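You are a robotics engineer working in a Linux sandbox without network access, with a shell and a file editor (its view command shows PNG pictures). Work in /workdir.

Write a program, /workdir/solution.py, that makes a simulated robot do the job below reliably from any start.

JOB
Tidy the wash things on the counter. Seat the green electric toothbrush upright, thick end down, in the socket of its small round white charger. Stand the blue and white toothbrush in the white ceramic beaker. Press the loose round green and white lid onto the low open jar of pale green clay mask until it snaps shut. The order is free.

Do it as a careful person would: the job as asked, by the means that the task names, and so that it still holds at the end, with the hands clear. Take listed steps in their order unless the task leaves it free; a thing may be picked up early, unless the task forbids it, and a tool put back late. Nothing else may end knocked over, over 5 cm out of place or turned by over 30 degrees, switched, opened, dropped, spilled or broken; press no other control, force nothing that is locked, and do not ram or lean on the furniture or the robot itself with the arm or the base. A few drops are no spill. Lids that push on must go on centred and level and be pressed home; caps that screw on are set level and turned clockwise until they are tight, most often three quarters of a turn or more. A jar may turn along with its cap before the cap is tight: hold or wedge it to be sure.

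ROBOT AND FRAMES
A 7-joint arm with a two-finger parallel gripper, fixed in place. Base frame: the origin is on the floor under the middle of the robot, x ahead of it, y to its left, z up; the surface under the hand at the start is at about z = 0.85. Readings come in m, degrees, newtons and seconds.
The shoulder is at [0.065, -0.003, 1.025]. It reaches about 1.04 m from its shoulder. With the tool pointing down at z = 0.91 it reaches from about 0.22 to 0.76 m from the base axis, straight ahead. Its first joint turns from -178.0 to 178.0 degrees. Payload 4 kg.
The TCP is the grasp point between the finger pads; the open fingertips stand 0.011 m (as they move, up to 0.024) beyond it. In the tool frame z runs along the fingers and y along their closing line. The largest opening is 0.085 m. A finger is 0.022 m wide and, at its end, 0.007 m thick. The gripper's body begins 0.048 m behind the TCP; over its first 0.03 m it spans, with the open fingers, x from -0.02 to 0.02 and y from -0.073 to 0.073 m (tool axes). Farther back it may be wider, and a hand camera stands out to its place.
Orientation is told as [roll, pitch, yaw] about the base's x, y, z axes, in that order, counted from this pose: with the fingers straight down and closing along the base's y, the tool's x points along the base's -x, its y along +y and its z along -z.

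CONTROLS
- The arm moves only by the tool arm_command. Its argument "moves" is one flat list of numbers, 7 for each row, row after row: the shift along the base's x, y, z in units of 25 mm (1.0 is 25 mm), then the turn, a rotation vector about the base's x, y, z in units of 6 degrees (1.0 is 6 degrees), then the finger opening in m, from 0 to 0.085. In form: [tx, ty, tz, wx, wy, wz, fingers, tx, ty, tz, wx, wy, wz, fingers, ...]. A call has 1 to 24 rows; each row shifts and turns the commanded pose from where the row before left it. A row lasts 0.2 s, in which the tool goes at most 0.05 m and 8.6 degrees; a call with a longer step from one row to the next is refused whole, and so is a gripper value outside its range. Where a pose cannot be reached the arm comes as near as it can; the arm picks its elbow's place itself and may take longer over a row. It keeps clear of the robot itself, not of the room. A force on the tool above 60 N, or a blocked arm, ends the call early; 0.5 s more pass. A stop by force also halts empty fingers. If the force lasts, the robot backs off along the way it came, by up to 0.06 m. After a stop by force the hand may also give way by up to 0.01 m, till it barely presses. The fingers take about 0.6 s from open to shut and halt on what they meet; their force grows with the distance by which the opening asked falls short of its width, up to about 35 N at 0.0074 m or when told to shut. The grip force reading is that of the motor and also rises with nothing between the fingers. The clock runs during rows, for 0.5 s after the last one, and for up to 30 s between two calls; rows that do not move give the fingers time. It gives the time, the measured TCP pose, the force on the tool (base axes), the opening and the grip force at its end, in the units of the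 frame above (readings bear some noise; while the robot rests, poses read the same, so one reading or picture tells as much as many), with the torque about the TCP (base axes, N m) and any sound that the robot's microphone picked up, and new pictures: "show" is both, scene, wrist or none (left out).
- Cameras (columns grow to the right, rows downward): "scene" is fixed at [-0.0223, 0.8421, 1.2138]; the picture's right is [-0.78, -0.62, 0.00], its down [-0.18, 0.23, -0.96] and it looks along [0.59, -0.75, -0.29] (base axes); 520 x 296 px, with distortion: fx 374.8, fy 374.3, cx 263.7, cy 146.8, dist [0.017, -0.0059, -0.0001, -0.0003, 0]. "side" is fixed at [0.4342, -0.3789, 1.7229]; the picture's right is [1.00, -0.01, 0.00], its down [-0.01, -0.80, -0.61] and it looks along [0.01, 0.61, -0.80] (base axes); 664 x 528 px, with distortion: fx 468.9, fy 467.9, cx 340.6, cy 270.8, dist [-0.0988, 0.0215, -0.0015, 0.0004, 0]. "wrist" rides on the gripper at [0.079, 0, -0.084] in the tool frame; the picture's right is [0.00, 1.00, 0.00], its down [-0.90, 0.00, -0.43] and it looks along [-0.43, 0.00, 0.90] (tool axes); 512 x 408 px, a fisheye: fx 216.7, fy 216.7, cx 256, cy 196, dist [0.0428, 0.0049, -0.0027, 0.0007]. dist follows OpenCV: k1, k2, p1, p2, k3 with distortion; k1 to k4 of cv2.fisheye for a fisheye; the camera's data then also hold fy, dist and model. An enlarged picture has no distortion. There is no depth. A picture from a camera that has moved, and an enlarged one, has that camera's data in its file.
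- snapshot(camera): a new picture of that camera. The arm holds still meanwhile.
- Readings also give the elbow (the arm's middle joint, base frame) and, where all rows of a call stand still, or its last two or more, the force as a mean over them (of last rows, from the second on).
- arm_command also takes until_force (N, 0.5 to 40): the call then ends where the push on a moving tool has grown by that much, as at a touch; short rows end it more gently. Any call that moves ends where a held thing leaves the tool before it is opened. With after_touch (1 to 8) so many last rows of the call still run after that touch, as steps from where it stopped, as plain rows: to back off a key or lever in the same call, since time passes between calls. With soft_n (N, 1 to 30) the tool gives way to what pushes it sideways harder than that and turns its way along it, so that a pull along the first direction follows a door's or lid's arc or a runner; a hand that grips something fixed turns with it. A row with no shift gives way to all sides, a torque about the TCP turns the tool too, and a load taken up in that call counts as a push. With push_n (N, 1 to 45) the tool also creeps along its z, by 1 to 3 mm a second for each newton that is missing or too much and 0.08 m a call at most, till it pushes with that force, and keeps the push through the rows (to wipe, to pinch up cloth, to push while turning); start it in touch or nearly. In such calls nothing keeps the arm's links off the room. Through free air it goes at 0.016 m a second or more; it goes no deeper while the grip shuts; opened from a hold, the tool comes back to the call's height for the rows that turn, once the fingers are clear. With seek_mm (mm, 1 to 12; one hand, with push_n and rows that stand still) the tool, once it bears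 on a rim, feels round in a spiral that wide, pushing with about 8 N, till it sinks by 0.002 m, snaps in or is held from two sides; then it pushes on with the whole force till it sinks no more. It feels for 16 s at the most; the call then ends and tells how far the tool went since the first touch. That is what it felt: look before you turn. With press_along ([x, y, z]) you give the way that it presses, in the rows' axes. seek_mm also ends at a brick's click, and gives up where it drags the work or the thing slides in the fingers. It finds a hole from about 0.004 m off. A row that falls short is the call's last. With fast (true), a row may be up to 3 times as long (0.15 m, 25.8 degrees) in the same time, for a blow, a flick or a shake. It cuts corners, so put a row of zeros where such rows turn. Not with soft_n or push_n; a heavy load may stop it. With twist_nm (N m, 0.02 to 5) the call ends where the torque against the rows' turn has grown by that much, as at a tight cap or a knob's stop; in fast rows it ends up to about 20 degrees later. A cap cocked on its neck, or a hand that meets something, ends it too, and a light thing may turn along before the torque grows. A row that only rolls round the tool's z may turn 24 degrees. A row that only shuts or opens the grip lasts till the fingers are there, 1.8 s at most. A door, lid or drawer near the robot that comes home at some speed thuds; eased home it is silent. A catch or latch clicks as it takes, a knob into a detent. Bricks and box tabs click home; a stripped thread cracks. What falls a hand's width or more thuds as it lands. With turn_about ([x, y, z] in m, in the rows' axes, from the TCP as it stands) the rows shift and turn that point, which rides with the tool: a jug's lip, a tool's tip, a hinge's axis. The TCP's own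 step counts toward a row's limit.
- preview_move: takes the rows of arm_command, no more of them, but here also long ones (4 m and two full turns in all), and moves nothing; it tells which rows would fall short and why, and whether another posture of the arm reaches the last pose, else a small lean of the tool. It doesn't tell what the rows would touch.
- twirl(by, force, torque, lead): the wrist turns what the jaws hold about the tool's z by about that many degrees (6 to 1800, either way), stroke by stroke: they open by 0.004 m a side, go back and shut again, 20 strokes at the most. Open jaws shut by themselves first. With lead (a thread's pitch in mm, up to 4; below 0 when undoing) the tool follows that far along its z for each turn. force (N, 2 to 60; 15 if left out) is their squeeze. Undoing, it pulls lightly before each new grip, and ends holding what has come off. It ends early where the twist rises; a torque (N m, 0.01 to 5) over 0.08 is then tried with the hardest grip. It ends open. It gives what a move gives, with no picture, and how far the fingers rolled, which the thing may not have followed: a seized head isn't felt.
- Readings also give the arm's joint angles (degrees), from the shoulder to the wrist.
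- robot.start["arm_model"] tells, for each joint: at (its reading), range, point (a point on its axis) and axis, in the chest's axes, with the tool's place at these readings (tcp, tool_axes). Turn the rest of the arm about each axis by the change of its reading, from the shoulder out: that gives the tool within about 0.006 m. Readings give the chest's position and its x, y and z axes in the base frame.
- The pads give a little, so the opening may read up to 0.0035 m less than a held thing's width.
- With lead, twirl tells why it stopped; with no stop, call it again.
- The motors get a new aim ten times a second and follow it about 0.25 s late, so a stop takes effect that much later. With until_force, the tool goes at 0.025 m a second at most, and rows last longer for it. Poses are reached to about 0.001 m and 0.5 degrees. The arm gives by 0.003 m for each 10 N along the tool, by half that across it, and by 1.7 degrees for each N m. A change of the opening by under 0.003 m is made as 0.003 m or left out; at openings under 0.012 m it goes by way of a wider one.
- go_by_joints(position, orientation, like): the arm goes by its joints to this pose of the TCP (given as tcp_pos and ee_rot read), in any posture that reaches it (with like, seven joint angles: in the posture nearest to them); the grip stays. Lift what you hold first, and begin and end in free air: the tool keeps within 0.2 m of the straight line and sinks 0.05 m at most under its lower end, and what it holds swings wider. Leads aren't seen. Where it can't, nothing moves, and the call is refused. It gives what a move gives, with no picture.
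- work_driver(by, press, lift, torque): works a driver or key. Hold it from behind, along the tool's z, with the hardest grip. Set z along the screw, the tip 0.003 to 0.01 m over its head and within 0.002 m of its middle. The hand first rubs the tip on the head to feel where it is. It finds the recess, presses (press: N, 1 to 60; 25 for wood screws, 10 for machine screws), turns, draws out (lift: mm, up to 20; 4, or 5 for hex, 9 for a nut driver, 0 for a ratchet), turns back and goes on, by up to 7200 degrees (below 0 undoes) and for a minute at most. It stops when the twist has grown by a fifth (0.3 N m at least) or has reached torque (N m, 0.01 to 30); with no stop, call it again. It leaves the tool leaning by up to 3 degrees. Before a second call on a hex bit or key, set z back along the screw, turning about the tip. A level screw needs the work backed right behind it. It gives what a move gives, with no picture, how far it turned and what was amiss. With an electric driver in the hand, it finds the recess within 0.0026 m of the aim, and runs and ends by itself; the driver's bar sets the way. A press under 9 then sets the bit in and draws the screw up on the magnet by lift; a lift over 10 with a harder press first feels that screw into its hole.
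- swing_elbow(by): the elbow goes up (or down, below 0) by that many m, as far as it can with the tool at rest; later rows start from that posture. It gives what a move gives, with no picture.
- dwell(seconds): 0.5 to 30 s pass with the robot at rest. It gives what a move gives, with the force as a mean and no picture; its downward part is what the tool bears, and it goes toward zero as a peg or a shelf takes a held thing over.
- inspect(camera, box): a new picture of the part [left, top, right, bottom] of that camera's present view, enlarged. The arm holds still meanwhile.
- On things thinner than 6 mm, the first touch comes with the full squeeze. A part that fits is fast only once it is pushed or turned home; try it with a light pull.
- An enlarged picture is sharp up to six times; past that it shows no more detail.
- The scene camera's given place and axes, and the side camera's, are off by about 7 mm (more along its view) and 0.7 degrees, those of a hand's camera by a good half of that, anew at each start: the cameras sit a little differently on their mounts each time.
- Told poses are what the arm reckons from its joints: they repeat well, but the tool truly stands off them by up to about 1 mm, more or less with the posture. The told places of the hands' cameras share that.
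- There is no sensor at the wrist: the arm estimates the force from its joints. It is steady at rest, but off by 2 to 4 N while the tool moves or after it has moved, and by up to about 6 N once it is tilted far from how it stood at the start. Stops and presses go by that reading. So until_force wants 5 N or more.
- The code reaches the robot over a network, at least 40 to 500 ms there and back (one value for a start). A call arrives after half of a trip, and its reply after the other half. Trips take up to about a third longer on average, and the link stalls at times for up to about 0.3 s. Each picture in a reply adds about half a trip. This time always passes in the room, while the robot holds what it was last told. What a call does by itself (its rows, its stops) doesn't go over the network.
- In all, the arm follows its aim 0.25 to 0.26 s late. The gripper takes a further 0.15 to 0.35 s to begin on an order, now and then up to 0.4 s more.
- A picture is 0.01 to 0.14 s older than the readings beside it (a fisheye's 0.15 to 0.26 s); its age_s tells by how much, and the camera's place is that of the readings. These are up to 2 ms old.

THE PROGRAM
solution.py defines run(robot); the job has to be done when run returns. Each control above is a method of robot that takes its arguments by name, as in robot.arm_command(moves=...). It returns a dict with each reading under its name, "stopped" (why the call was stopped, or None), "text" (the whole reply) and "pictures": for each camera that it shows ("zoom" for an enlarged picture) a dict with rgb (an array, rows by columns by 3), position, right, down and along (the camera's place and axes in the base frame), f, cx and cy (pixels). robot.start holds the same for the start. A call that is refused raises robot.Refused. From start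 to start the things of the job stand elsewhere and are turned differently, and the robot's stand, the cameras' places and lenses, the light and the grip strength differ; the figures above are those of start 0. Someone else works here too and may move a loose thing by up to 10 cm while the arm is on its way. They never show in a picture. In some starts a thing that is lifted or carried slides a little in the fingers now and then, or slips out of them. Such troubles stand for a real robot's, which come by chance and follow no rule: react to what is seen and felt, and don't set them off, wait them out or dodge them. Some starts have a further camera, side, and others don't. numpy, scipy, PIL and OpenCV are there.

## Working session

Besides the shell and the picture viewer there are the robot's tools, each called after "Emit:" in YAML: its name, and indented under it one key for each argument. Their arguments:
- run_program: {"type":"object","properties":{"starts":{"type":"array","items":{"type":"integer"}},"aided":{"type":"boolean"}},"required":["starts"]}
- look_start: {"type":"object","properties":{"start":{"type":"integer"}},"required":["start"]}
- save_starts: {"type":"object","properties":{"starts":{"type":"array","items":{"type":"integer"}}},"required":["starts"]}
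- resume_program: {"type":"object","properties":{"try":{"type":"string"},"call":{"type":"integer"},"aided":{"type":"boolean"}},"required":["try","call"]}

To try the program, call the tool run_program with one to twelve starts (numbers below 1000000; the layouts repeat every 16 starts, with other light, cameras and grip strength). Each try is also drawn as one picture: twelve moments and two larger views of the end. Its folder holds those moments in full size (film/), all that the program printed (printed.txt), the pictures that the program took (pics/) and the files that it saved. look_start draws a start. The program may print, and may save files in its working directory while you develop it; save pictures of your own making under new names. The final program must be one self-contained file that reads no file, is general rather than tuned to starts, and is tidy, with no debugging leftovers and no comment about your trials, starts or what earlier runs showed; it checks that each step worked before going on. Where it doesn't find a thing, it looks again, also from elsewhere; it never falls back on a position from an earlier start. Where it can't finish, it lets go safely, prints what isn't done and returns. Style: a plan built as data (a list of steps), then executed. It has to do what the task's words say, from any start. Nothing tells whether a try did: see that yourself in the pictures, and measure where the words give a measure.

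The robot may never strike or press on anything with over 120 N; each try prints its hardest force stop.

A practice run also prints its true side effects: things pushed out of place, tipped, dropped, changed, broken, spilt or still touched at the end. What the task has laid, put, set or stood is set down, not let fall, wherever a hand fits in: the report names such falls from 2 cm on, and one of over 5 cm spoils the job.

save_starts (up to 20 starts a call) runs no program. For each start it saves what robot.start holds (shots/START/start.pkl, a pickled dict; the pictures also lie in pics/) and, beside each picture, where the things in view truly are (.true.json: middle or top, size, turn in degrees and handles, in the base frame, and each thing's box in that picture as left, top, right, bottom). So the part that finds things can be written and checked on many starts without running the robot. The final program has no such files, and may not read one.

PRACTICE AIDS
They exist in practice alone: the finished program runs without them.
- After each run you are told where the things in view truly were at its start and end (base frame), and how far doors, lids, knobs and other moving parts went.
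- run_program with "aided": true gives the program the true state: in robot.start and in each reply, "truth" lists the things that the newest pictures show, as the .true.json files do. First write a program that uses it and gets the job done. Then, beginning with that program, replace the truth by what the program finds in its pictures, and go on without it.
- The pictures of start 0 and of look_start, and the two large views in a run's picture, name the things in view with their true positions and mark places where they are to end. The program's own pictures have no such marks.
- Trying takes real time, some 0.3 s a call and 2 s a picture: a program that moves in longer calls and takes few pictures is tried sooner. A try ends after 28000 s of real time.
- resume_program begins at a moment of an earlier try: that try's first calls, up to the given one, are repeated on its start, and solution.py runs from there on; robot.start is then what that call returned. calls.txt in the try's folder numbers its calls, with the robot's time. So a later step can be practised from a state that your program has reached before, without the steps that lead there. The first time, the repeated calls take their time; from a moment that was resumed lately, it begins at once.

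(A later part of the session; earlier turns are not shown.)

Emit:
run_program:
  starts: [414,415,416,417,418,419,420,421,422,423,424,425]

```text
start 414: the program ran to its end; ended at 244 s after 160 calls; force stops 0; side effects: none; picture: runs/028_start414/film.png
truly, at the start (base frame, m): electric toothbrush middle [0.372, -0.062, 0.864], turned 180.0 degrees; charging cup top [0.822, -0.107, 0.863], turned 90.0 degrees; toothbrush middle [0.386, -0.304, 0.858], turned -107.0 degrees; brush mug top [0.702, -0.159, 0.857], turned -79.0 degrees; clay mask jar middle [0.467, -0.408, 0.875], turned 174.0 degrees; lid middle [0.39, -0.636, 0.855], turned 90.0 degrees
truly, at the end (base frame, m): electric toothbrush middle [0.82, -0.108, 0.978], turned 90.0 degrees; charging cup top [0.822, -0.107, 0.863], turned 90.0 degrees; toothbrush middle [0.711, -0.18, 0.95], turned -67.0 degrees; brush mug top [0.702, -0.159, 0.857], turned -79.0 degrees; clay mask jar middle [0.467, -0.408, 0.875], turned 174.0 degrees; lid middle [0.467, -0.408, 0.898], turned -179.0 degrees; lid middle [0.651, -0.447, 0.938], turned -86.0 degrees; lid middle [0.65, -0.497, 0.938], turned -95.0 degrees; guest tray middle [0.621, -0.407, 0.861], turned 90.0 degrees; small conditioner bottle middle [0.651, -0.447, 0.899], turned -86.0 degrees; lid middle [0.56, -0.596, 0.932], turned -80.0 degrees; small shampoo bottle middle [0.65, -0.497, 0.899], turned -95.0 degrees; small shower gel bottle middle [0.56, -0.596, 0.893], turned -80.0 degrees; tumbler middle [0.561, -0.206, 0.903], turned 90.0 degrees; coaster middle [0.561, -0.206, 0.852], turned 90.0 degrees; nail brush middle [0.69, -0.607, 0.867], turned 165.0 degrees
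truly, parts that move: toothbrush key slides from 0 (shut) to 2 (open) mm: -0 at the start, -0 to -0 on the way, -0 at the end; hair dryer switch slides from 0 (shut) to 16 (open) mm: 0 at the start, 0 to 0 on the way, 0 at the end; make-up mirror light key slides from 0 (shut) to 2 (open) mm: -0 at the start, -0 to -0 on the way, -0 at the end
Could not seat the electric toothbrush in its charger yet: the electric toothbrush is not where it was.
All done.

start 415: the program ran to its end; ended at 202 s after 157 calls; force stops 0; side effects: none; picture: runs/028_start415/film.png
truly, at the start (base frame, m): electric toothbrush middle [0.321, 0.23, 0.864], turned -135.0 degrees; charging cup top [0.669, 0.519, 0.863], turned 135.0 degrees; toothbrush middle [0.565, 0.072, 0.858], turned 145.0 degrees; brush mug top [0.766, 0.368, 0.857], turned -51.0 degrees; clay mask jar middle [0.612, -0.163, 0.875], turned 43.0 degrees; toothbrush key middle [0.326, 0.225, 0.878], slid to -0.0 (shut 0.0, open 0.002); tumbler middle [0.557, 0.264, 0.903], turned 135.0 degrees
truly, at the end (base frame, m): electric toothbrush middle [0.669, 0.518, 0.978], turned 20.0 degrees; charging cup top [0.669, 0.519, 0.863], turned 135.0 degrees; toothbrush middle [0.772, 0.391, 0.95], turned 78.0 degrees; brush mug top [0.766, 0.368, 0.857], turned -51.0 degrees; clay mask jar middle [0.613, -0.163, 0.875], turned 43.0 degrees; lid middle [0.613, -0.163, 0.898], turned -4.0 degrees; lid middle [0.835, -0.011, 0.932], turned -35.0 degrees; small shower gel bottle middle [0.835, -0.011, 0.893], turned -35.0 degrees; lid middle [0.827, 0.124, 0.938], turned -50.0 degrees; lid middle [0.791, 0.159, 0.938], turned -41.0 degrees; small shampoo bottle middle [0.827, 0.124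, 0.899], turned -50.0 degrees; small conditioner bottle middle [0.791, 0.159, 0.899], turned -41.0 degrees; guest tray middle [0.742, 0.166, 0.861], turned 135.0 degrees; nail brush middle [0.933, 0.075, 0.867], turned -150.0 degrees; tumbler middle [0.557, 0.264, 0.903], turned 135.0 degrees
truly, parts that move: toothbrush key slides from 0 (shut) to 2 (open) mm: -0 at the start, -0 to -0 on the way, -0 at the end; hair dryer switch slides from 0 (shut) to 16 (open) mm: 0 at the start, 0 to 0 on the way, 0 at the end; top left drawer slides from 0 (shut) to 420 (open) mm: 0 at the start, 0 to 0 on the way, 0 at the end; top right drawer slides from 0 (shut) to 420 (open) mm: 0 at the start, 0 to 0 on the way, 0 at the end
Could not seat the electric toothbrush in its charger yet: the electric toothbrush is not where it was.
All done.

start 416: the program ran to its end; ended at 276 s after 168 calls; force stops 0; side effects: none; picture: runs/028_start416/film.png
truly, at the start (base frame, m): electric toothbrush middle [0.303, 0.274, 0.864], turned -138.0 degrees; charging cup top [0.669, 0.54, 0.863], turned 132.0 degrees; toothbrush middle [0.434, 0.176, 0.858], turned 42.0 degrees; brush mug top [0.651, 0.403, 0.857], turned 89.0 degrees; clay mask jar middle [0.596, -0.112, 0.875], turned -136.0 degrees; hair dryer middle [0.419, 0.547, 0.888], turned 132.0 degrees; tumbler middle [0.497, 0.387, 0.903], turned 132.0 degrees; hair dryer switch middle [0.462, 0.513, 0.904], slid to 0.0 (shut 0.0, open 0.016)
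truly, at the end (base frame, m): electric toothbrush middle [0.668, 0.538, 0.978], turned 149.0 degrees; charging cup top [0.669, 0.54, 0.863], turned 132.0 degrees; toothbrush middle [0.654, 0.427, 0.95], turned 83.0 degrees; brush mug top [0.651, 0.403, 0.857], turned 89.0 degrees; clay mask jar middle [0.596, -0.112, 0.875], turned -136.0 degrees; lid middle [0.596, -0.112, 0.898], turned -77.0 degrees; lid middle [0.8, 0.001, 0.932], turned -38.0 degrees; small shower gel bottle middle [0.8, 0.001, 0.893], turned -38.0 degrees; lid middle [0.801, 0.135, 0.938], turned -53.0 degrees; lid middle [0.767, 0.173, 0.938], turned -44.0 degrees; small shampoo bottle middle [0.801, 0.135, 0.899], turned -53.0 degrees; small conditioner bottle middle [0.767, 0.173, 0.899], turned -44.0 degrees; guest tray middle [0.718, 0.182, 0.861], turned 132.0 degrees; nail brush middle [0.903, 0.079, 0.867], turned -153.0 degrees; tumbler middle [0.541, 0.292, 0.903], turned 132.0 degrees; coaster middle [0.541, 0.292, 0.852], turned 132.0 degrees
truly, parts that move: hair dryer switch slides from 0 (shut) to 16 (open) mm: 0 at the start, 0 to 0 on the way, 0 at the end; toothbrush key slides from 0 (shut) to 2 (open) mm: -0 at the start, -0 to -0 on the way, -0 at the end
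Could not stand the toothbrush in the beaker yet: the blue and white toothbrush has to be laid down and gripped anew.
All done.

start 417: the program ran to its end; ended at 183 s after 146 calls; force stops 0; side effects: none; picture: runs/028_start417/film.png
truly, at the start (base frame, m): electric toothbrush middle [0.341, 0.255, 0.864], turned -137.0 degrees; charging cup top [0.701, 0.53, 0.863], turned 133.0 degrees; toothbrush middle [0.476, 0.08, 0.858], turned 29.0 degrees; brush mug top [0.701, 0.399, 0.857], turned -130.0 degrees; clay mask jar middle [0.528, -0.053, 0.875], turned 0.0 degrees; toothbrush key middle [0.346, 0.25, 0.878], slid to -0.0 (shut 0.0, open 0.002); lid middle [0.748, -0.151, 0.855], turned 133.0 degrees; tumbler middle [0.579, 0.279, 0.903], turned 133.0 degrees; lid middle [0.845, -0.006, 0.932], turned -37.0 degrees
truly, at the end (base frame, m): electric toothbrush middle [0.7, 0.529, 0.978], turned 147.0 degrees; charging cup top [0.701, 0.53, 0.863], turned 133.0 degrees; toothbrush middle [0.701, 0.422, 0.95], turned 92.0 degrees; brush mug top [0.701, 0.399, 0.857], turned -130.0 degrees; clay mask jar middle [0.529, -0.053, 0.875], turned 0.0 degrees; lid middle [0.529, -0.053, 0.898], turned 4.0 degrees; lid middle [0.845, -0.006, 0.932], turned -37.0 degrees; small shower gel bottle middle [0.845, -0.006, 0.893], turned -37.0 degrees; tumbler middle [0.579, 0.279, 0.903], turned 133.0 degrees; guest tray middle [0.759, 0.174, 0.861], turned 133.0 degrees; lid middle [0.808, 0.165, 0.938], turned -43.0 degrees; lid middle [0.842, 0.129, 0.938], turned -52.0 degrees; coaster middle [0.579, 0.279, 0.852], turned 133.0 degrees; small conditioner bottle middle [0.808, 0.165, 0.899], turned -43.0 degrees; small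 shampoo bottle middle [0.842, 0.129, 0.899], turned -52.0 degrees; tumbler middle [0.532, 0.373, 0.903], turned 133.0 degrees
truly, parts that move: toothbrush key slides from 0 (shut) to 2 (open) mm: -0 at the start, -0 to -0 on the way, -0 at the end; hair dryer switch slides from 0 (shut) to 16 (open) mm: 0 at the start, 0 to 0 on the way, 0 at the end; top left drawer slides from 0 (shut) to 420 (open) mm: 0 at the start, 0 to 0 on the way, 0 at the end; left cupboard door turns from 0 (shut) to 100 (open) degrees: 0 at the start, 0 to 0 on the way, 0 at the end; top right drawer slides from 0 (shut) to 420 (open) mm: 0 at the start, 0 to 0 on the way, 0 at the end
All done.

start 418: the program ran to its end; ended at 223 s after 132 calls; force stops 0; side effects: none; picture: runs/028_start418/film.png
truly, at the start (base frame, m): electric toothbrush middle [0.351, 0.013, 0.864], turned -174.0 degrees; charging cup top [0.803, 0.016, 0.863], turned 96.0 degrees; toothbrush middle [0.428, -0.329, 0.858], turned 32.0 degrees; brush mug top [0.791, -0.323, 0.857], turned 22.0 degrees; clay mask jar middle [0.36, -0.471, 0.875], turned -3.0 degrees
truly, at the end (base frame, m): electric toothbrush middle [0.802, 0.016, 0.978], turned 112.0 degrees; charging cup top [0.803, 0.016, 0.863], turned 96.0 degrees; toothbrush middle [0.814, -0.321, 0.95], turned 6.0 degrees; brush mug top [0.791, -0.323, 0.857], turned 22.0 degrees; clay mask jar middle [0.36, -0.472, 0.875], turned -3.0 degrees; lid middle [0.36, -0.472, 0.898], turned -57.0 degrees; lid middle [0.596, -0.499, 0.932], turned -74.0 degrees; small shower gel bottle middle [0.596, -0.499, 0.893], turned -74.0 degrees; lid middle [0.675, -0.39, 0.938], turned -89.0 degrees; lid middle [0.67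, -0.34, 0.938], turned -80.0 degrees; small shampoo bottle middle [0.675, -0.39, 0.899], turned -89.0 degrees; small conditioner bottle middle [0.67, -0.34, 0.899], turned -80.0 degrees; guest tray middle [0.636, -0.303, 0.861], turned 96.0 degrees; nail brush middle [0.726, -0.495, 0.867], turned 171.0 degrees; tumbler middle [0.555, -0.111, 0.903], turned 96.0 degrees; top right drawer middle [0.515, -0.687, 0.667], slid to 0.0 (shut 0.0, open 0.42)
truly, parts that move: toothbrush key slides from 0 (shut) to 2 (open) mm: -0 at the start, -0 to -0 on the way, -0 at the end; hair dryer switch slides from 0 (shut) to 16 (open) mm: 0 at the start, 0 to 0 on the way, 0 at the end; top left drawer slides from 0 (shut) to 420 (open) mm: 0 at the start, 0 to 0 on the way, 0 at the end; top right drawer slides from 0 (shut) to 420 (open) mm: 0 at the start, 0 to 0 on the way, 0 at the end
All done.

start 419: the program ran to its end; ended at 181 s after 157 calls; force stops 0; side effects: none; picture: runs/028_start419/film.png
truly, at the start (base frame, m): electric toothbrush middle [0.312, 0.307, 0.864], turned -128.0 degrees; charging cup top [0.624, 0.634, 0.863], turned 142.0 degrees; toothbrush middle [0.484, 0.175, 0.858], turned 45.0 degrees; brush mug top [0.59, 0.5, 0.857], turned -111.0 degrees; clay mask jar middle [0.643, 0.188, 0.875], turned -8.0 degrees; hair dryer middle [0.377, 0.597, 0.888], turned 142.0 degrees; tumbler middle [0.482, 0.453, 0.903], turned 142.0 degrees; hair dryer switch middle [0.425, 0.571, 0.904], slid to 0.0 (shut 0.0, open 0.016); coaster middle [0.482, 0.453, 0.852], turned 142.0 degrees; tumbler middle [0.543, 0.368, 0.903], turned 142.0 degrees; coaster middle [0.543, 0.368, 0.852], turned 142.0 degrees
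truly, at the end (base frame, m): electric toothbrush middle [0.623, 0.633, 0.978], turned 165.0 degrees; charging cup top [0.624, 0.634, 0.863], turned 142.0 degrees; toothbrush middle [0.59, 0.516, 0.941], turned 101.0 degrees; brush mug top [0.59, 0.5, 0.857], turned -111.0 degrees; clay mask jar middle [0.643, 0.188, 0.875], turned -8.0 degrees; lid middle [0.643, 0.188, 0.898], turned -140.0 degrees; lid middle [0.787, 0.291, 0.938], turned -34.0 degrees; lid middle [0.826, 0.26, 0.938], turned -43.0 degrees; guest tray middle [0.737, 0.292, 0.861], turned 142.0 degrees; small conditioner bottle middle [0.787, 0.291, 0.899], turned -34.0 degrees; lid middle [0.85, 0.127, 0.932], turned -28.0 degrees; small shampoo bottle middle [0.826, 0.26, 0.899], turned -43.0 degrees; tumbler middle [0.543, 0.368, 0.903], turned 142.0 degrees; small shower gel bottle middle [0.85, 0.127, 0.893], turned -28.0 degrees; coaster middle [0.543, 0.368, 0.852], turned 142.0 degrees; nail brush middle [0.938, 0.224, 0.867], turned -143.0 degrees
truly, parts that move: hair dryer switch slides from 0 (shut) to 16 (open) mm: 0 at the start, 0 to 0 on the way, 0 at the end; toothbrush key slides from 0 (shut) to 2 (open) mm: -0 at the start, -0 to -0 on the way, -0 at the end; top left drawer slides from 0 (shut) to 420 (open) mm: 0 at the start, 0 to 0 on the way, 0 at the end; left cupboard door turns from 0 (shut) to 100 (open) degrees: 0 at the start, 0 to 0 on the way, 0 at the end; top right drawer slides from 0 (shut) to 420 (open) mm: 0 at the start, 0 to 0 on the way, 0 at the end
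Could not seat the electric toothbrush in its charger yet: the electric toothbrush is not where it was.
All done.

start 420: the program ran to its end; ended at 213 s after 158 calls; force stops 0; side effects: none; picture: runs/028_start420/film.png
truly, at the start (base frame, m): electric toothbrush middle [0.321, 0.266, 0.864], turned -141.0 degrees; charging cup top [0.698, 0.516, 0.863], turned 129.0 degrees; toothbrush middle [0.641, 0.086, 0.858], turned 133.0 degrees; brush mug top [0.809, 0.303, 0.857], turned -71.0 degrees; clay mask jar middle [0.591, -0.037, 0.875], turned -83.0 degrees; toothbrush key middle [0.325, 0.261, 0.878], slid to -0.0 (shut 0.0, open 0.002); tumbler middle [0.559, 0.274, 0.903], turned 129.0 degrees; coaster middle [0.559, 0.274, 0.852], turned 129.0 degrees
truly, at the end (base frame, m): electric toothbrush middle [0.698, 0.515, 0.978], turned -87.0 degrees; charging cup top [0.698, 0.516, 0.863], turned 129.0 degrees; toothbrush middle [0.821, 0.312, 0.942], turned 40.0 degrees; brush mug top [0.809, 0.303, 0.857], turned -71.0 degrees; clay mask jar middle [0.592, -0.037, 0.875], turned -84.0 degrees; lid middle [0.592, -0.037, 0.898], turned -115.0 degrees; lid middle [0.805, -0.029, 0.932], turned -41.0 degrees; small shower gel bottle middle [0.805, -0.029, 0.893], turned -41.0 degrees; lid middle [0.78, 0.144, 0.938], turned -47.0 degrees; lid middle [0.811, 0.106, 0.938], turned -56.0 degrees; guest tray middle [0.731, 0.157, 0.861], turned 129.0 degrees; small conditioner bottle middle [0.78, 0.144, 0.899], turned -47.0 degrees; small shampoo bottle middle [0.811, 0.106, 0.899], turned -56.0 degrees; tumbler middle [0.559, 0.274, 0.903], turned 129.0 degrees; coaster middle [0.559, 0.274, 0.852], turned 129.0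 degrees; nail brush middle [0.912, 0.045, 0.867], turned -156.0 degrees
truly, parts that move: toothbrush key slides from 0 (shut) to 2 (open) mm: -0 at the start, -0 to -0 on the way, -0 at the end; hair dryer switch slides from 0 (shut) to 16 (open) mm: 0 at the start, 0 to 0 on the way, 0 at the end
Could not seat the electric toothbrush in its charger yet: the electric toothbrush is not where it was.
All done.

start 421: the program ran to its end; ended at 209 s after 172 calls; force stops 0; side effects: none; picture: runs/028_start421/film.png
truly, at the start (base frame, m): electric toothbrush middle [0.06, 0.369, 0.864], turned -90.0 degrees; charging cup top [0.104, 0.819, 0.863], turned 180.0 degrees; toothbrush middle [0.281, 0.384, 0.858], turned 150.0 degrees; brush mug top [0.187, 0.688, 0.857], turned -5.0 degrees; clay mask jar middle [0.47, 0.344, 0.875], turned -68.0 degrees; lid middle [0.634, 0.388, 0.855], turned 180.0 degrees; lid middle [0.594, 0.558, 0.932], turned 10.0 degrees; small shower gel bottle middle [0.594, 0.558, 0.893], turned 10.0 degrees
truly, at the end (base frame, m): electric toothbrush middle [0.105, 0.818, 0.978], turned -167.0 degrees; charging cup top [0.104, 0.819, 0.863], turned 180.0 degrees; toothbrush middle [0.179, 0.702, 0.942], turned 132.0 degrees; brush mug top [0.187, 0.688, 0.857], turned -5.0 degrees; clay mask jar middle [0.47, 0.345, 0.875], turned -68.0 degrees; lid middle [0.47, 0.345, 0.898], turned -40.0 degrees; lid middle [0.594, 0.558, 0.932], turned 10.0 degrees; small shower gel bottle middle [0.594, 0.558, 0.893], turned 10.0 degrees; lid middle [0.494, 0.648, 0.938], turned -5.0 degrees; lid middle [0.444, 0.648, 0.938], turned 4.0 degrees; guest tray middle [0.404, 0.618, 0.861], turned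 180.0 degrees; small shampoo bottle middle [0.494, 0.648, 0.899], turned -5.0 degrees; small conditioner bottle middle [0.444, 0.648, 0.899], turned 4.0 degrees; tumbler middle [0.204, 0.559, 0.903], turned 180.0 degrees; coaster middle [0.204, 0.559, 0.852], turned 180.0 degrees; nail brush middle [0.604, 0.688, 0.867], turned -105.0 degrees
truly, parts that move: toothbrush key slides from 0 (shut) to 2 (open) mm: -0 at the start, -0 to -0 on the way, -0 at the end; hair dryer switch slides from 0 (shut) to 16 (open) mm: 0 at the start, 0 to 0 on the way, 0 at the end
Could not stand the toothbrush in the beaker yet: it slipped out of the fingers.
All done.

start 422: the program ran to its end; ended at 395 s after 308 calls; force stops 0; side effects: none; picture: runs/028_start422/film.png
truly, at the start (base frame, m): electric toothbrush middle [0.317, 0.289, 0.864], turned -137.0 degrees; charging cup top [0.677, 0.563, 0.863], turned 133.0 degrees; toothbrush middle [0.498, -0.038, 0.858], turned 129.0 degrees; brush mug top [0.61, 0.455, 0.857], turned 18.0 degrees; clay mask jar middle [0.625, 0.004, 0.875], turned -50.0 degrees; toothbrush key middle [0.321, 0.284, 0.878], slid to -0.0 (shut 0.0, open 0.002); tumbler middle [0.554, 0.313, 0.903], turned 133.0 degrees; lid middle [0.722, -0.118, 0.855], turned 133.0 degrees; lid middle [0.819, 0.027, 0.932], turned -37.0 degrees; coaster middle [0.554, 0.313, 0.852], turned 133.0 degrees; lid middle [0.783, 0.198, 0.938], turned -43.0 degrees; guest tray middle [0.734, 0.207, 0.861], turned 133.0 degrees; small shower gel bottle middle [0.819, 0.027, 0.893], turned -37.0 degrees; lid middle [0.817, 0.161, 0.938], turned -52.0 degrees; small conditioner bottle middle [0.783, 0.198, 0.899], turned -43.0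 degrees; small shampoo bottle middle [0.817, 0.161, 0.899], turned -52.0 degrees
truly, at the end (base frame, m): electric toothbrush middle [0.676, 0.561, 0.978], turned 22.0 degrees; charging cup top [0.677, 0.563, 0.863], turned 133.0 degrees; toothbrush middle [0.607, 0.478, 0.95], turned 96.0 degrees; brush mug top [0.61, 0.455, 0.857], turned 18.0 degrees; clay mask jar middle [0.625, 0.003, 0.875], turned -50.0 degrees; lid middle [0.625, 0.003, 0.898], turned -127.0 degrees; lid middle [0.819, 0.027, 0.932], turned -37.0 degrees; small shower gel bottle middle [0.819, 0.027, 0.893], turned -37.0 degrees; lid middle [0.817, 0.161, 0.938], turned -52.0 degrees; lid middle [0.783, 0.198, 0.938], turned -43.0 degrees; small shampoo bottle middle [0.817, 0.161, 0.899], turned -52.0 degrees; small conditioner bottle middle [0.783, 0.198, 0.899], turned -43.0 degrees; guest tray middle [0.734, 0.207, 0.861], turned 133.0 degrees; tumbler middle [0.554, 0.313, 0.903], turned 133.0 degrees; nail brush middle [0.921, 0.108, 0.867], turned -152.0 degrees; coaster middle [0.554, 0.313, 0.852], turned 133.0 degrees
truly, parts that move: toothbrush key slides from 0 (shut) to 2 (open) mm: -0 at the start, -0 to -0 on the way, -0 at the end; hair dryer switch slides from 0 (shut) to 16 (open) mm: 0 at the start, 0 to 0 on the way, 0 at the end
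Could not seat the electric toothbrush in its charger yet: it slipped out of the fingers.
Could not seat the electric toothbrush in its charger yet: the electric toothbrush has to be laid down and gripped anew.
Could not seat the electric toothbrush in its charger yet: it slipped out of the fingers.
Could not stand the toothbrush in the beaker yet: it slipped out of the fingers.
Could not stand the toothbrush in the beaker yet: it slipped out of the fingers.
All done.

start 423: the program ran to its end; ended at 164 s after 131 calls; force stops 0; side effects: none; picture: runs/028_start423/film.png
truly, at the start (base frame, m): electric toothbrush middle [0.379, 0.028, 0.864], turned -177.0 degrees; charging cup top [0.831, 0.009, 0.863], turned 93.0 degrees; toothbrush middle [0.336, -0.239, 0.858], turned -22.0 degrees; brush mug top [0.73, -0.079, 0.857], turned -21.0 degrees; clay mask jar middle [0.328, -0.654, 0.875], turned -146.0 degrees; tumbler middle [0.577, -0.105, 0.903], turned 93.0 degrees; tumbler middle [0.602, -0.004, 0.903], turned 93.0 degrees; coaster middle [0.577, -0.105, 0.852], turned 93.0 degrees; coaster middle [0.602, -0.004, 0.852], turned 93.0 degrees; hair dryer middle [0.64, 0.17, 0.888], turned 93.0 degrees; hair dryer switch middle [0.653, 0.117, 0.904], slid to 0.0 (shut 0.0, open 0.016); toothbrush beaker middle [0.73, -0.079, 0.903], turned -21.0 degrees
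truly, at the end (base frame, m): electric toothbrush middle [0.83, 0.009, 0.978], turned 111.0 degrees; charging cup top [0.831, 0.009, 0.863], turned 93.0 degrees; toothbrush middle [0.744, -0.059, 0.95], turned 54.0 degrees; brush mug top [0.73, -0.079, 0.857], turned -21.0 degrees; clay mask jar middle [0.328, -0.653, 0.875], turned -146.0 degrees; lid middle [0.328, -0.653, 0.898], turned -23.0 degrees; lid middle [0.6, -0.495, 0.932], turned -77.0 degrees; small shower gel bottle middle [0.6, -0.495, 0.893], turned -77.0 degrees; top right drawer middle [0.51, -0.679, 0.667], slid to 0.0 (shut 0.0, open 0.42); face cloth middle [0.685, -0.727, 0.853], its own corners [[0.83, -0.848, 0.853], [0.811, -0.601, 0.853], [0.557, -0.615, 0.853], [0.576, -0.862, 0.853]], 100% lying open
truly, parts that move: hair dryer switch slides from 0 (shut) to 16 (open) mm: 0 at the start, 0 to 0 on the way, 0 at the end; toothbrush key slides from 0 (shut) to 2 (open) mm: -0 at the start, -0 to -0 on the way, -0 at the end; top left drawer slides from 0 (shut) to 420 (open) mm: 0 at the start, 0 to 0 on the way, 0 at the end; left cupboard door turns from 0 (shut) to 100 (open) degrees: 0 at the start, 0 to 0 on the way, 0 at the end; top right drawer slides from 0 (shut) to 420 (open) mm: 0 at the start, 0 to 0 on the way, 0 at the end
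All done.

start 424: the program ran to its end; ended at 176 s after 132 calls; force stops 0; side effects: none; picture: runs/028_start424/film.png
truly, at the start (base frame, m): electric toothbrush middle [0.306, 0.29, 0.864], turned -134.0 degrees; charging cup top [0.651, 0.583, 0.863], turned 136.0 degrees; toothbrush middle [0.515, -0.023, 0.858], turned 131.0 degrees; brush mug top [0.675, 0.475, 0.857], turned -159.0 degrees; clay mask jar middle [0.625, 0.005, 0.875], turned -144.0 degrees; toothbrush key middle [0.311, 0.286, 0.878], slid to -0.0 (shut 0.0, open 0.002); tumbler middle [0.542, 0.327, 0.903], turned 136.0 degrees; tumbler middle [0.491, 0.418, 0.903], turned 136.0 degrees; coaster middle [0.542, 0.327, 0.852], turned 136.0 degrees; coaster middle [0.491, 0.418, 0.852], turned 136.0 degrees
truly, at the end (base frame, m): electric toothbrush middle [0.65, 0.582, 0.978], turned 152.0 degrees; charging cup top [0.651, 0.583, 0.863], turned 136.0 degrees; toothbrush middle [0.687, 0.486, 0.941], turned 52.0 degrees; brush mug top [0.675, 0.475, 0.857], turned -159.0 degrees; clay mask jar middle [0.625, 0.005, 0.875], turned -144.0 degrees; lid middle [0.625, 0.005, 0.898], turned -111.0 degrees; lid middle [0.822, 0.056, 0.932], turned -34.0 degrees; small shower gel bottle middle [0.822, 0.056, 0.893], turned -34.0 degrees; lid middle [0.813, 0.19, 0.938], turned -49.0 degrees; lid middle [0.777, 0.225, 0.938], turned -40.0 degrees; small shampoo bottle middle [0.813, 0.19, 0.899], turned -49.0 degrees; small conditioner bottle middle [0.777, 0.225, 0.899], turned -40.0 degrees; guest tray middle [0.728, 0.231, 0.861], turned 136.0 degrees; tumbler middle [0.542, 0.327, 0.903], turned 136.0 degrees; nail brush middle [0.92, 0.142, 0.867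], turned -149.0 degrees; coaster middle [0.542, 0.327, 0.852], turned 136.0 degrees
truly, parts that move: toothbrush key slides from 0 (shut) to 2 (open) mm: -0 at the start, -0 to -0 on the way, -0 at the end; hair dryer switch slides from 0 (shut) to 16 (open) mm: 0 at the start, 0 to 0 on the way, 0 at the end; top left drawer slides from 0 (shut) to 420 (open) mm: 0 at the start, 0 to 0 on the way, 0 at the end; left cupboard door turns from 0 (shut) to 100 (open) degrees: 0 at the start, 0 to 0 on the way, 0 at the end; top right drawer slides from 0 (shut) to 420 (open) mm: 0 at the start, 0 to 0 on the way, 0 at the end
All done.

start 425: the program ran to its end; ended at 198 s after 135 calls; force stops 0; side effects: none; picture: runs/028_start425/film.png
truly, at the start (base frame, m): electric toothbrush middle [0.016, 0.377, 0.864], turned -87.0 degrees; charging cup top [0.036, 0.829, 0.863], turned -177.0 degrees; toothbrush middle [0.227, 0.459, 0.858], turned -170.0 degrees; brush mug top [0.09, 0.722, 0.857], turned -116.0 degrees; clay mask jar middle [0.272, 0.367, 0.875], turned 118.0 degrees; toothbrush key middle [0.023, 0.377, 0.878], slid to -0.0 (shut 0.0, open 0.002); tumbler middle [0.15, 0.574, 0.903], turned -177.0 degrees; coaster middle [0.15, 0.574, 0.852], turned -177.0 degrees; tumbler middle [0.049, 0.599, 0.903], turned -177.0 degrees; coaster middle [0.049, 0.599, 0.852], turned -177.0 degrees
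truly, at the end (base frame, m): electric toothbrush middle [0.037, 0.826, 0.978], turned -162.0 degrees; charging cup top [0.036, 0.829, 0.863], turned -177.0 degrees; toothbrush middle [0.078, 0.733, 0.941], turned 143.0 degrees; brush mug top [0.09, 0.722, 0.857], turned -116.0 degrees; clay mask jar middle [0.273, 0.367, 0.875], turned 118.0 degrees; lid middle [0.273, 0.367, 0.898], turned -25.0 degrees; tumbler middle [0.15, 0.574, 0.903], turned -177.0 degrees; coaster middle [0.15, 0.574, 0.852], turned -177.0 degrees; guest tray middle [0.347, 0.645, 0.861], turned -177.0 degrees; lid middle [0.385, 0.677, 0.938], turned 7.0 degrees; tumbler middle [0.049, 0.599, 0.903], turned -177.0 degrees; small conditioner bottle middle [0.385, 0.677, 0.899], turned 7.0 degrees; lid middle [0.435, 0.68, 0.938], turned -2.0 degrees; lid middle [0.54, 0.595, 0.932], turned 13.0 degrees; coaster middle [0.049, 0.599, 0.852], turned -177.0 degrees; small shampoo bottle middle [0.435, 0.68, 0.899], turned -2.0 degrees
truly, parts that move: toothbrush key slides from 0 (shut) to 2 (open) mm: -0 at the start, -0 to -0 on the way, -0 at the end; hair dryer switch slides from 0 (shut) to 16 (open) mm: 0 at the start, 0 to 0 on the way, 0 at the end; top left drawer slides from 0 (shut) to 420 (open) mm: 0 at the start, 0 to 0 on the way, 0 at the end; left cupboard door turns from 0 (shut) to 100 (open) degrees: 0 at the start, 0 to 0 on the way, 0 at the end; make-up mirror light key slides from 0 (shut) to 2 (open) mm: -0 at the start, -0 to -0 on the way, -0 at the end
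Looking from short of a viewpoint: the arm did not get where it was sent.
All done.
```

```bash
cd /workdir; ls runs/028_start414/film | tr '\n' ' '; python3 -B - <<'PY'
import glob, cv2, numpy as np
tiles=[]
for d in sorted(glob.glob('/workdir/runs/028_start*')):
    fs=sorted(glob.glob(d+'/film/*'))
    scene=[f for f in fs if cv2.imread(f) is not None and cv2.imread(f).shape[1]/cv2.imread(f).shape[0]>1.6 and f.split('/')[-1][0].isdigit()] or fs
    im=cv2.resize(cv2.imread(scene[-1]),(560,319),interpolation=cv2.INTER_CUBIC)
    cv2.putText(im,d[-3:],(5,22),0,0.7,(0,0,255),2); tiles.append(im)
cv2.imwrite('/tmp/ends.png',np.vstack([np.hstack(tiles[i:i+3]) for i in range(0,12,3)]))
PY
echo; cmp solution.py dev/final_v4.py && cmp solution.py runs/028_start425/solution.py && echo "solution.py is the file that was tried"; ls /workdir
```

```text
00_0s.png 01_21s.png 02_32s.png 03_59s.png 04_76s.png 05_93s.png 06_106s.png 07_130s.png 08_157s.png 09_190s.png 10_213s.png 11_244s.png 
solution.py is the file that was tried
dev
pics
runs
shots
solution.py
start0
```

View /tmp/ends.png

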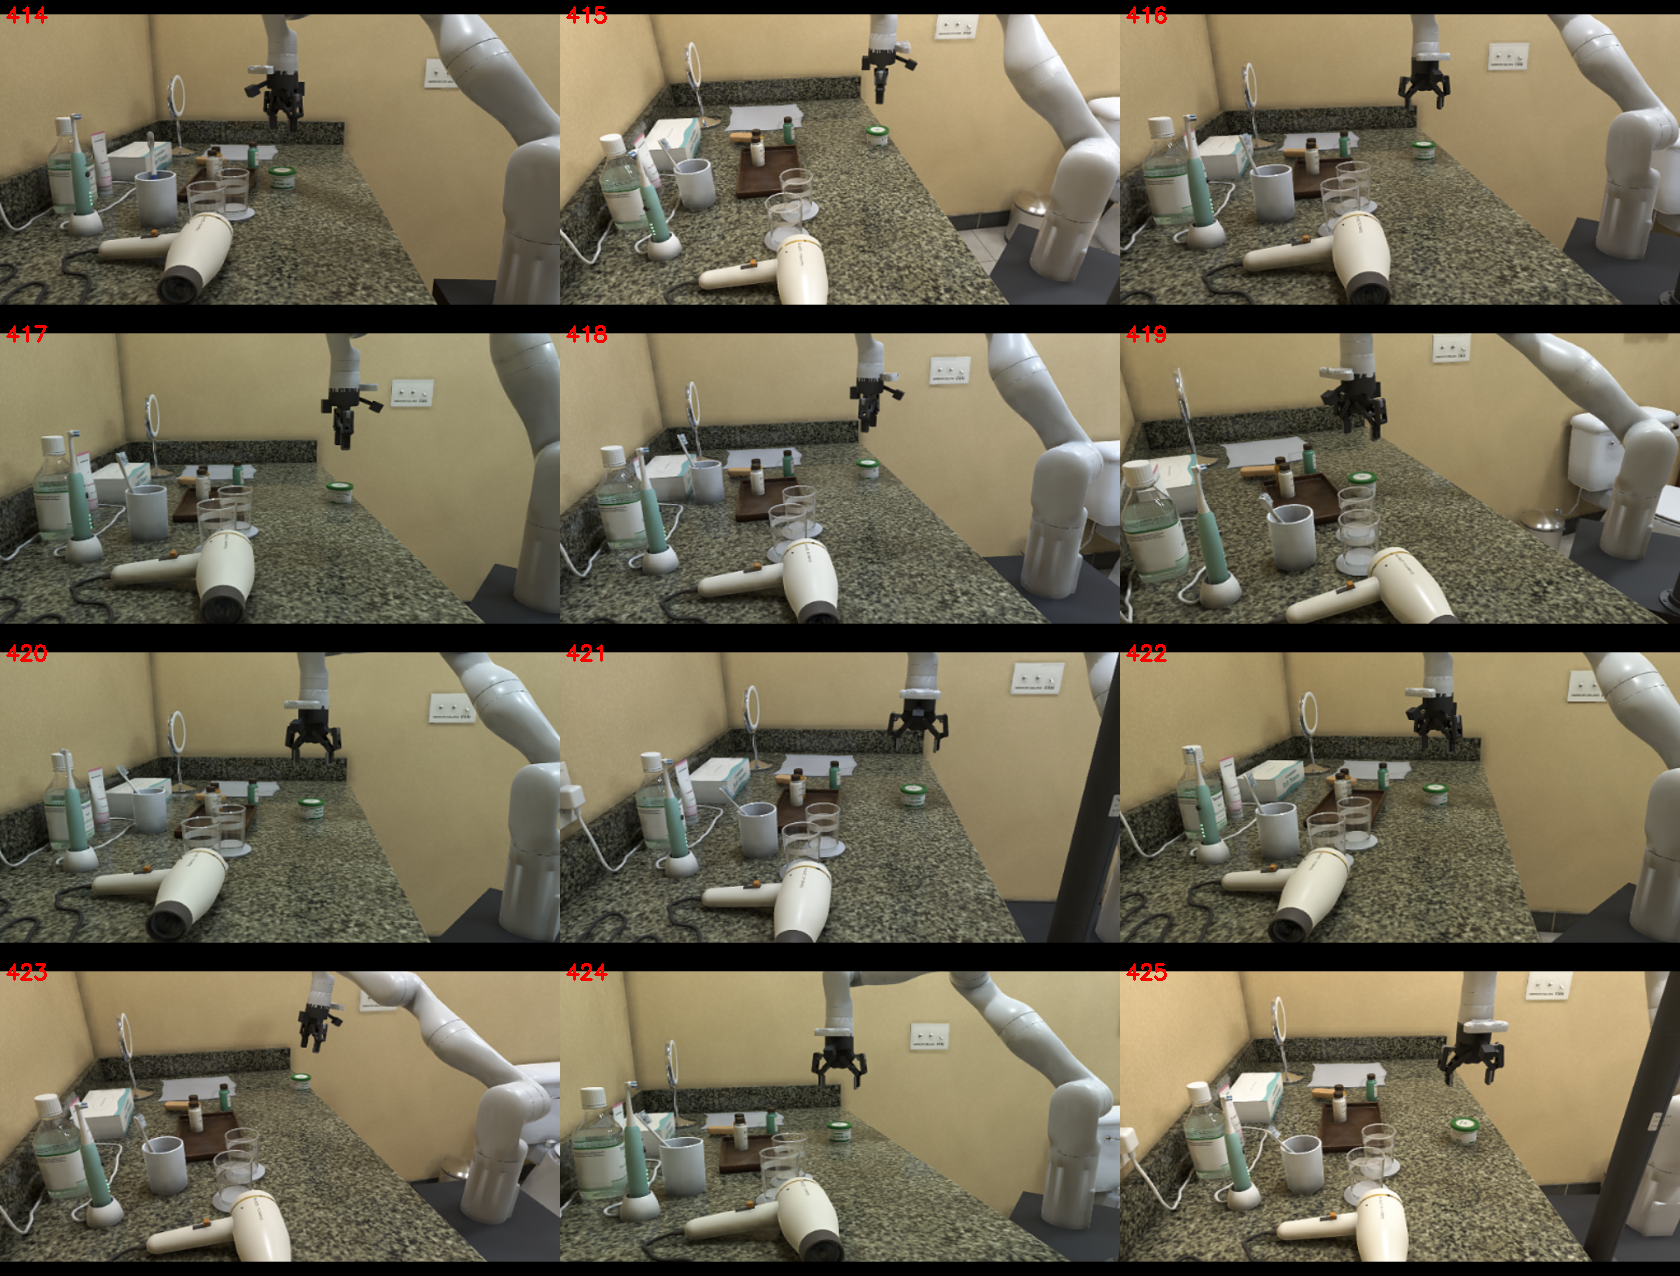

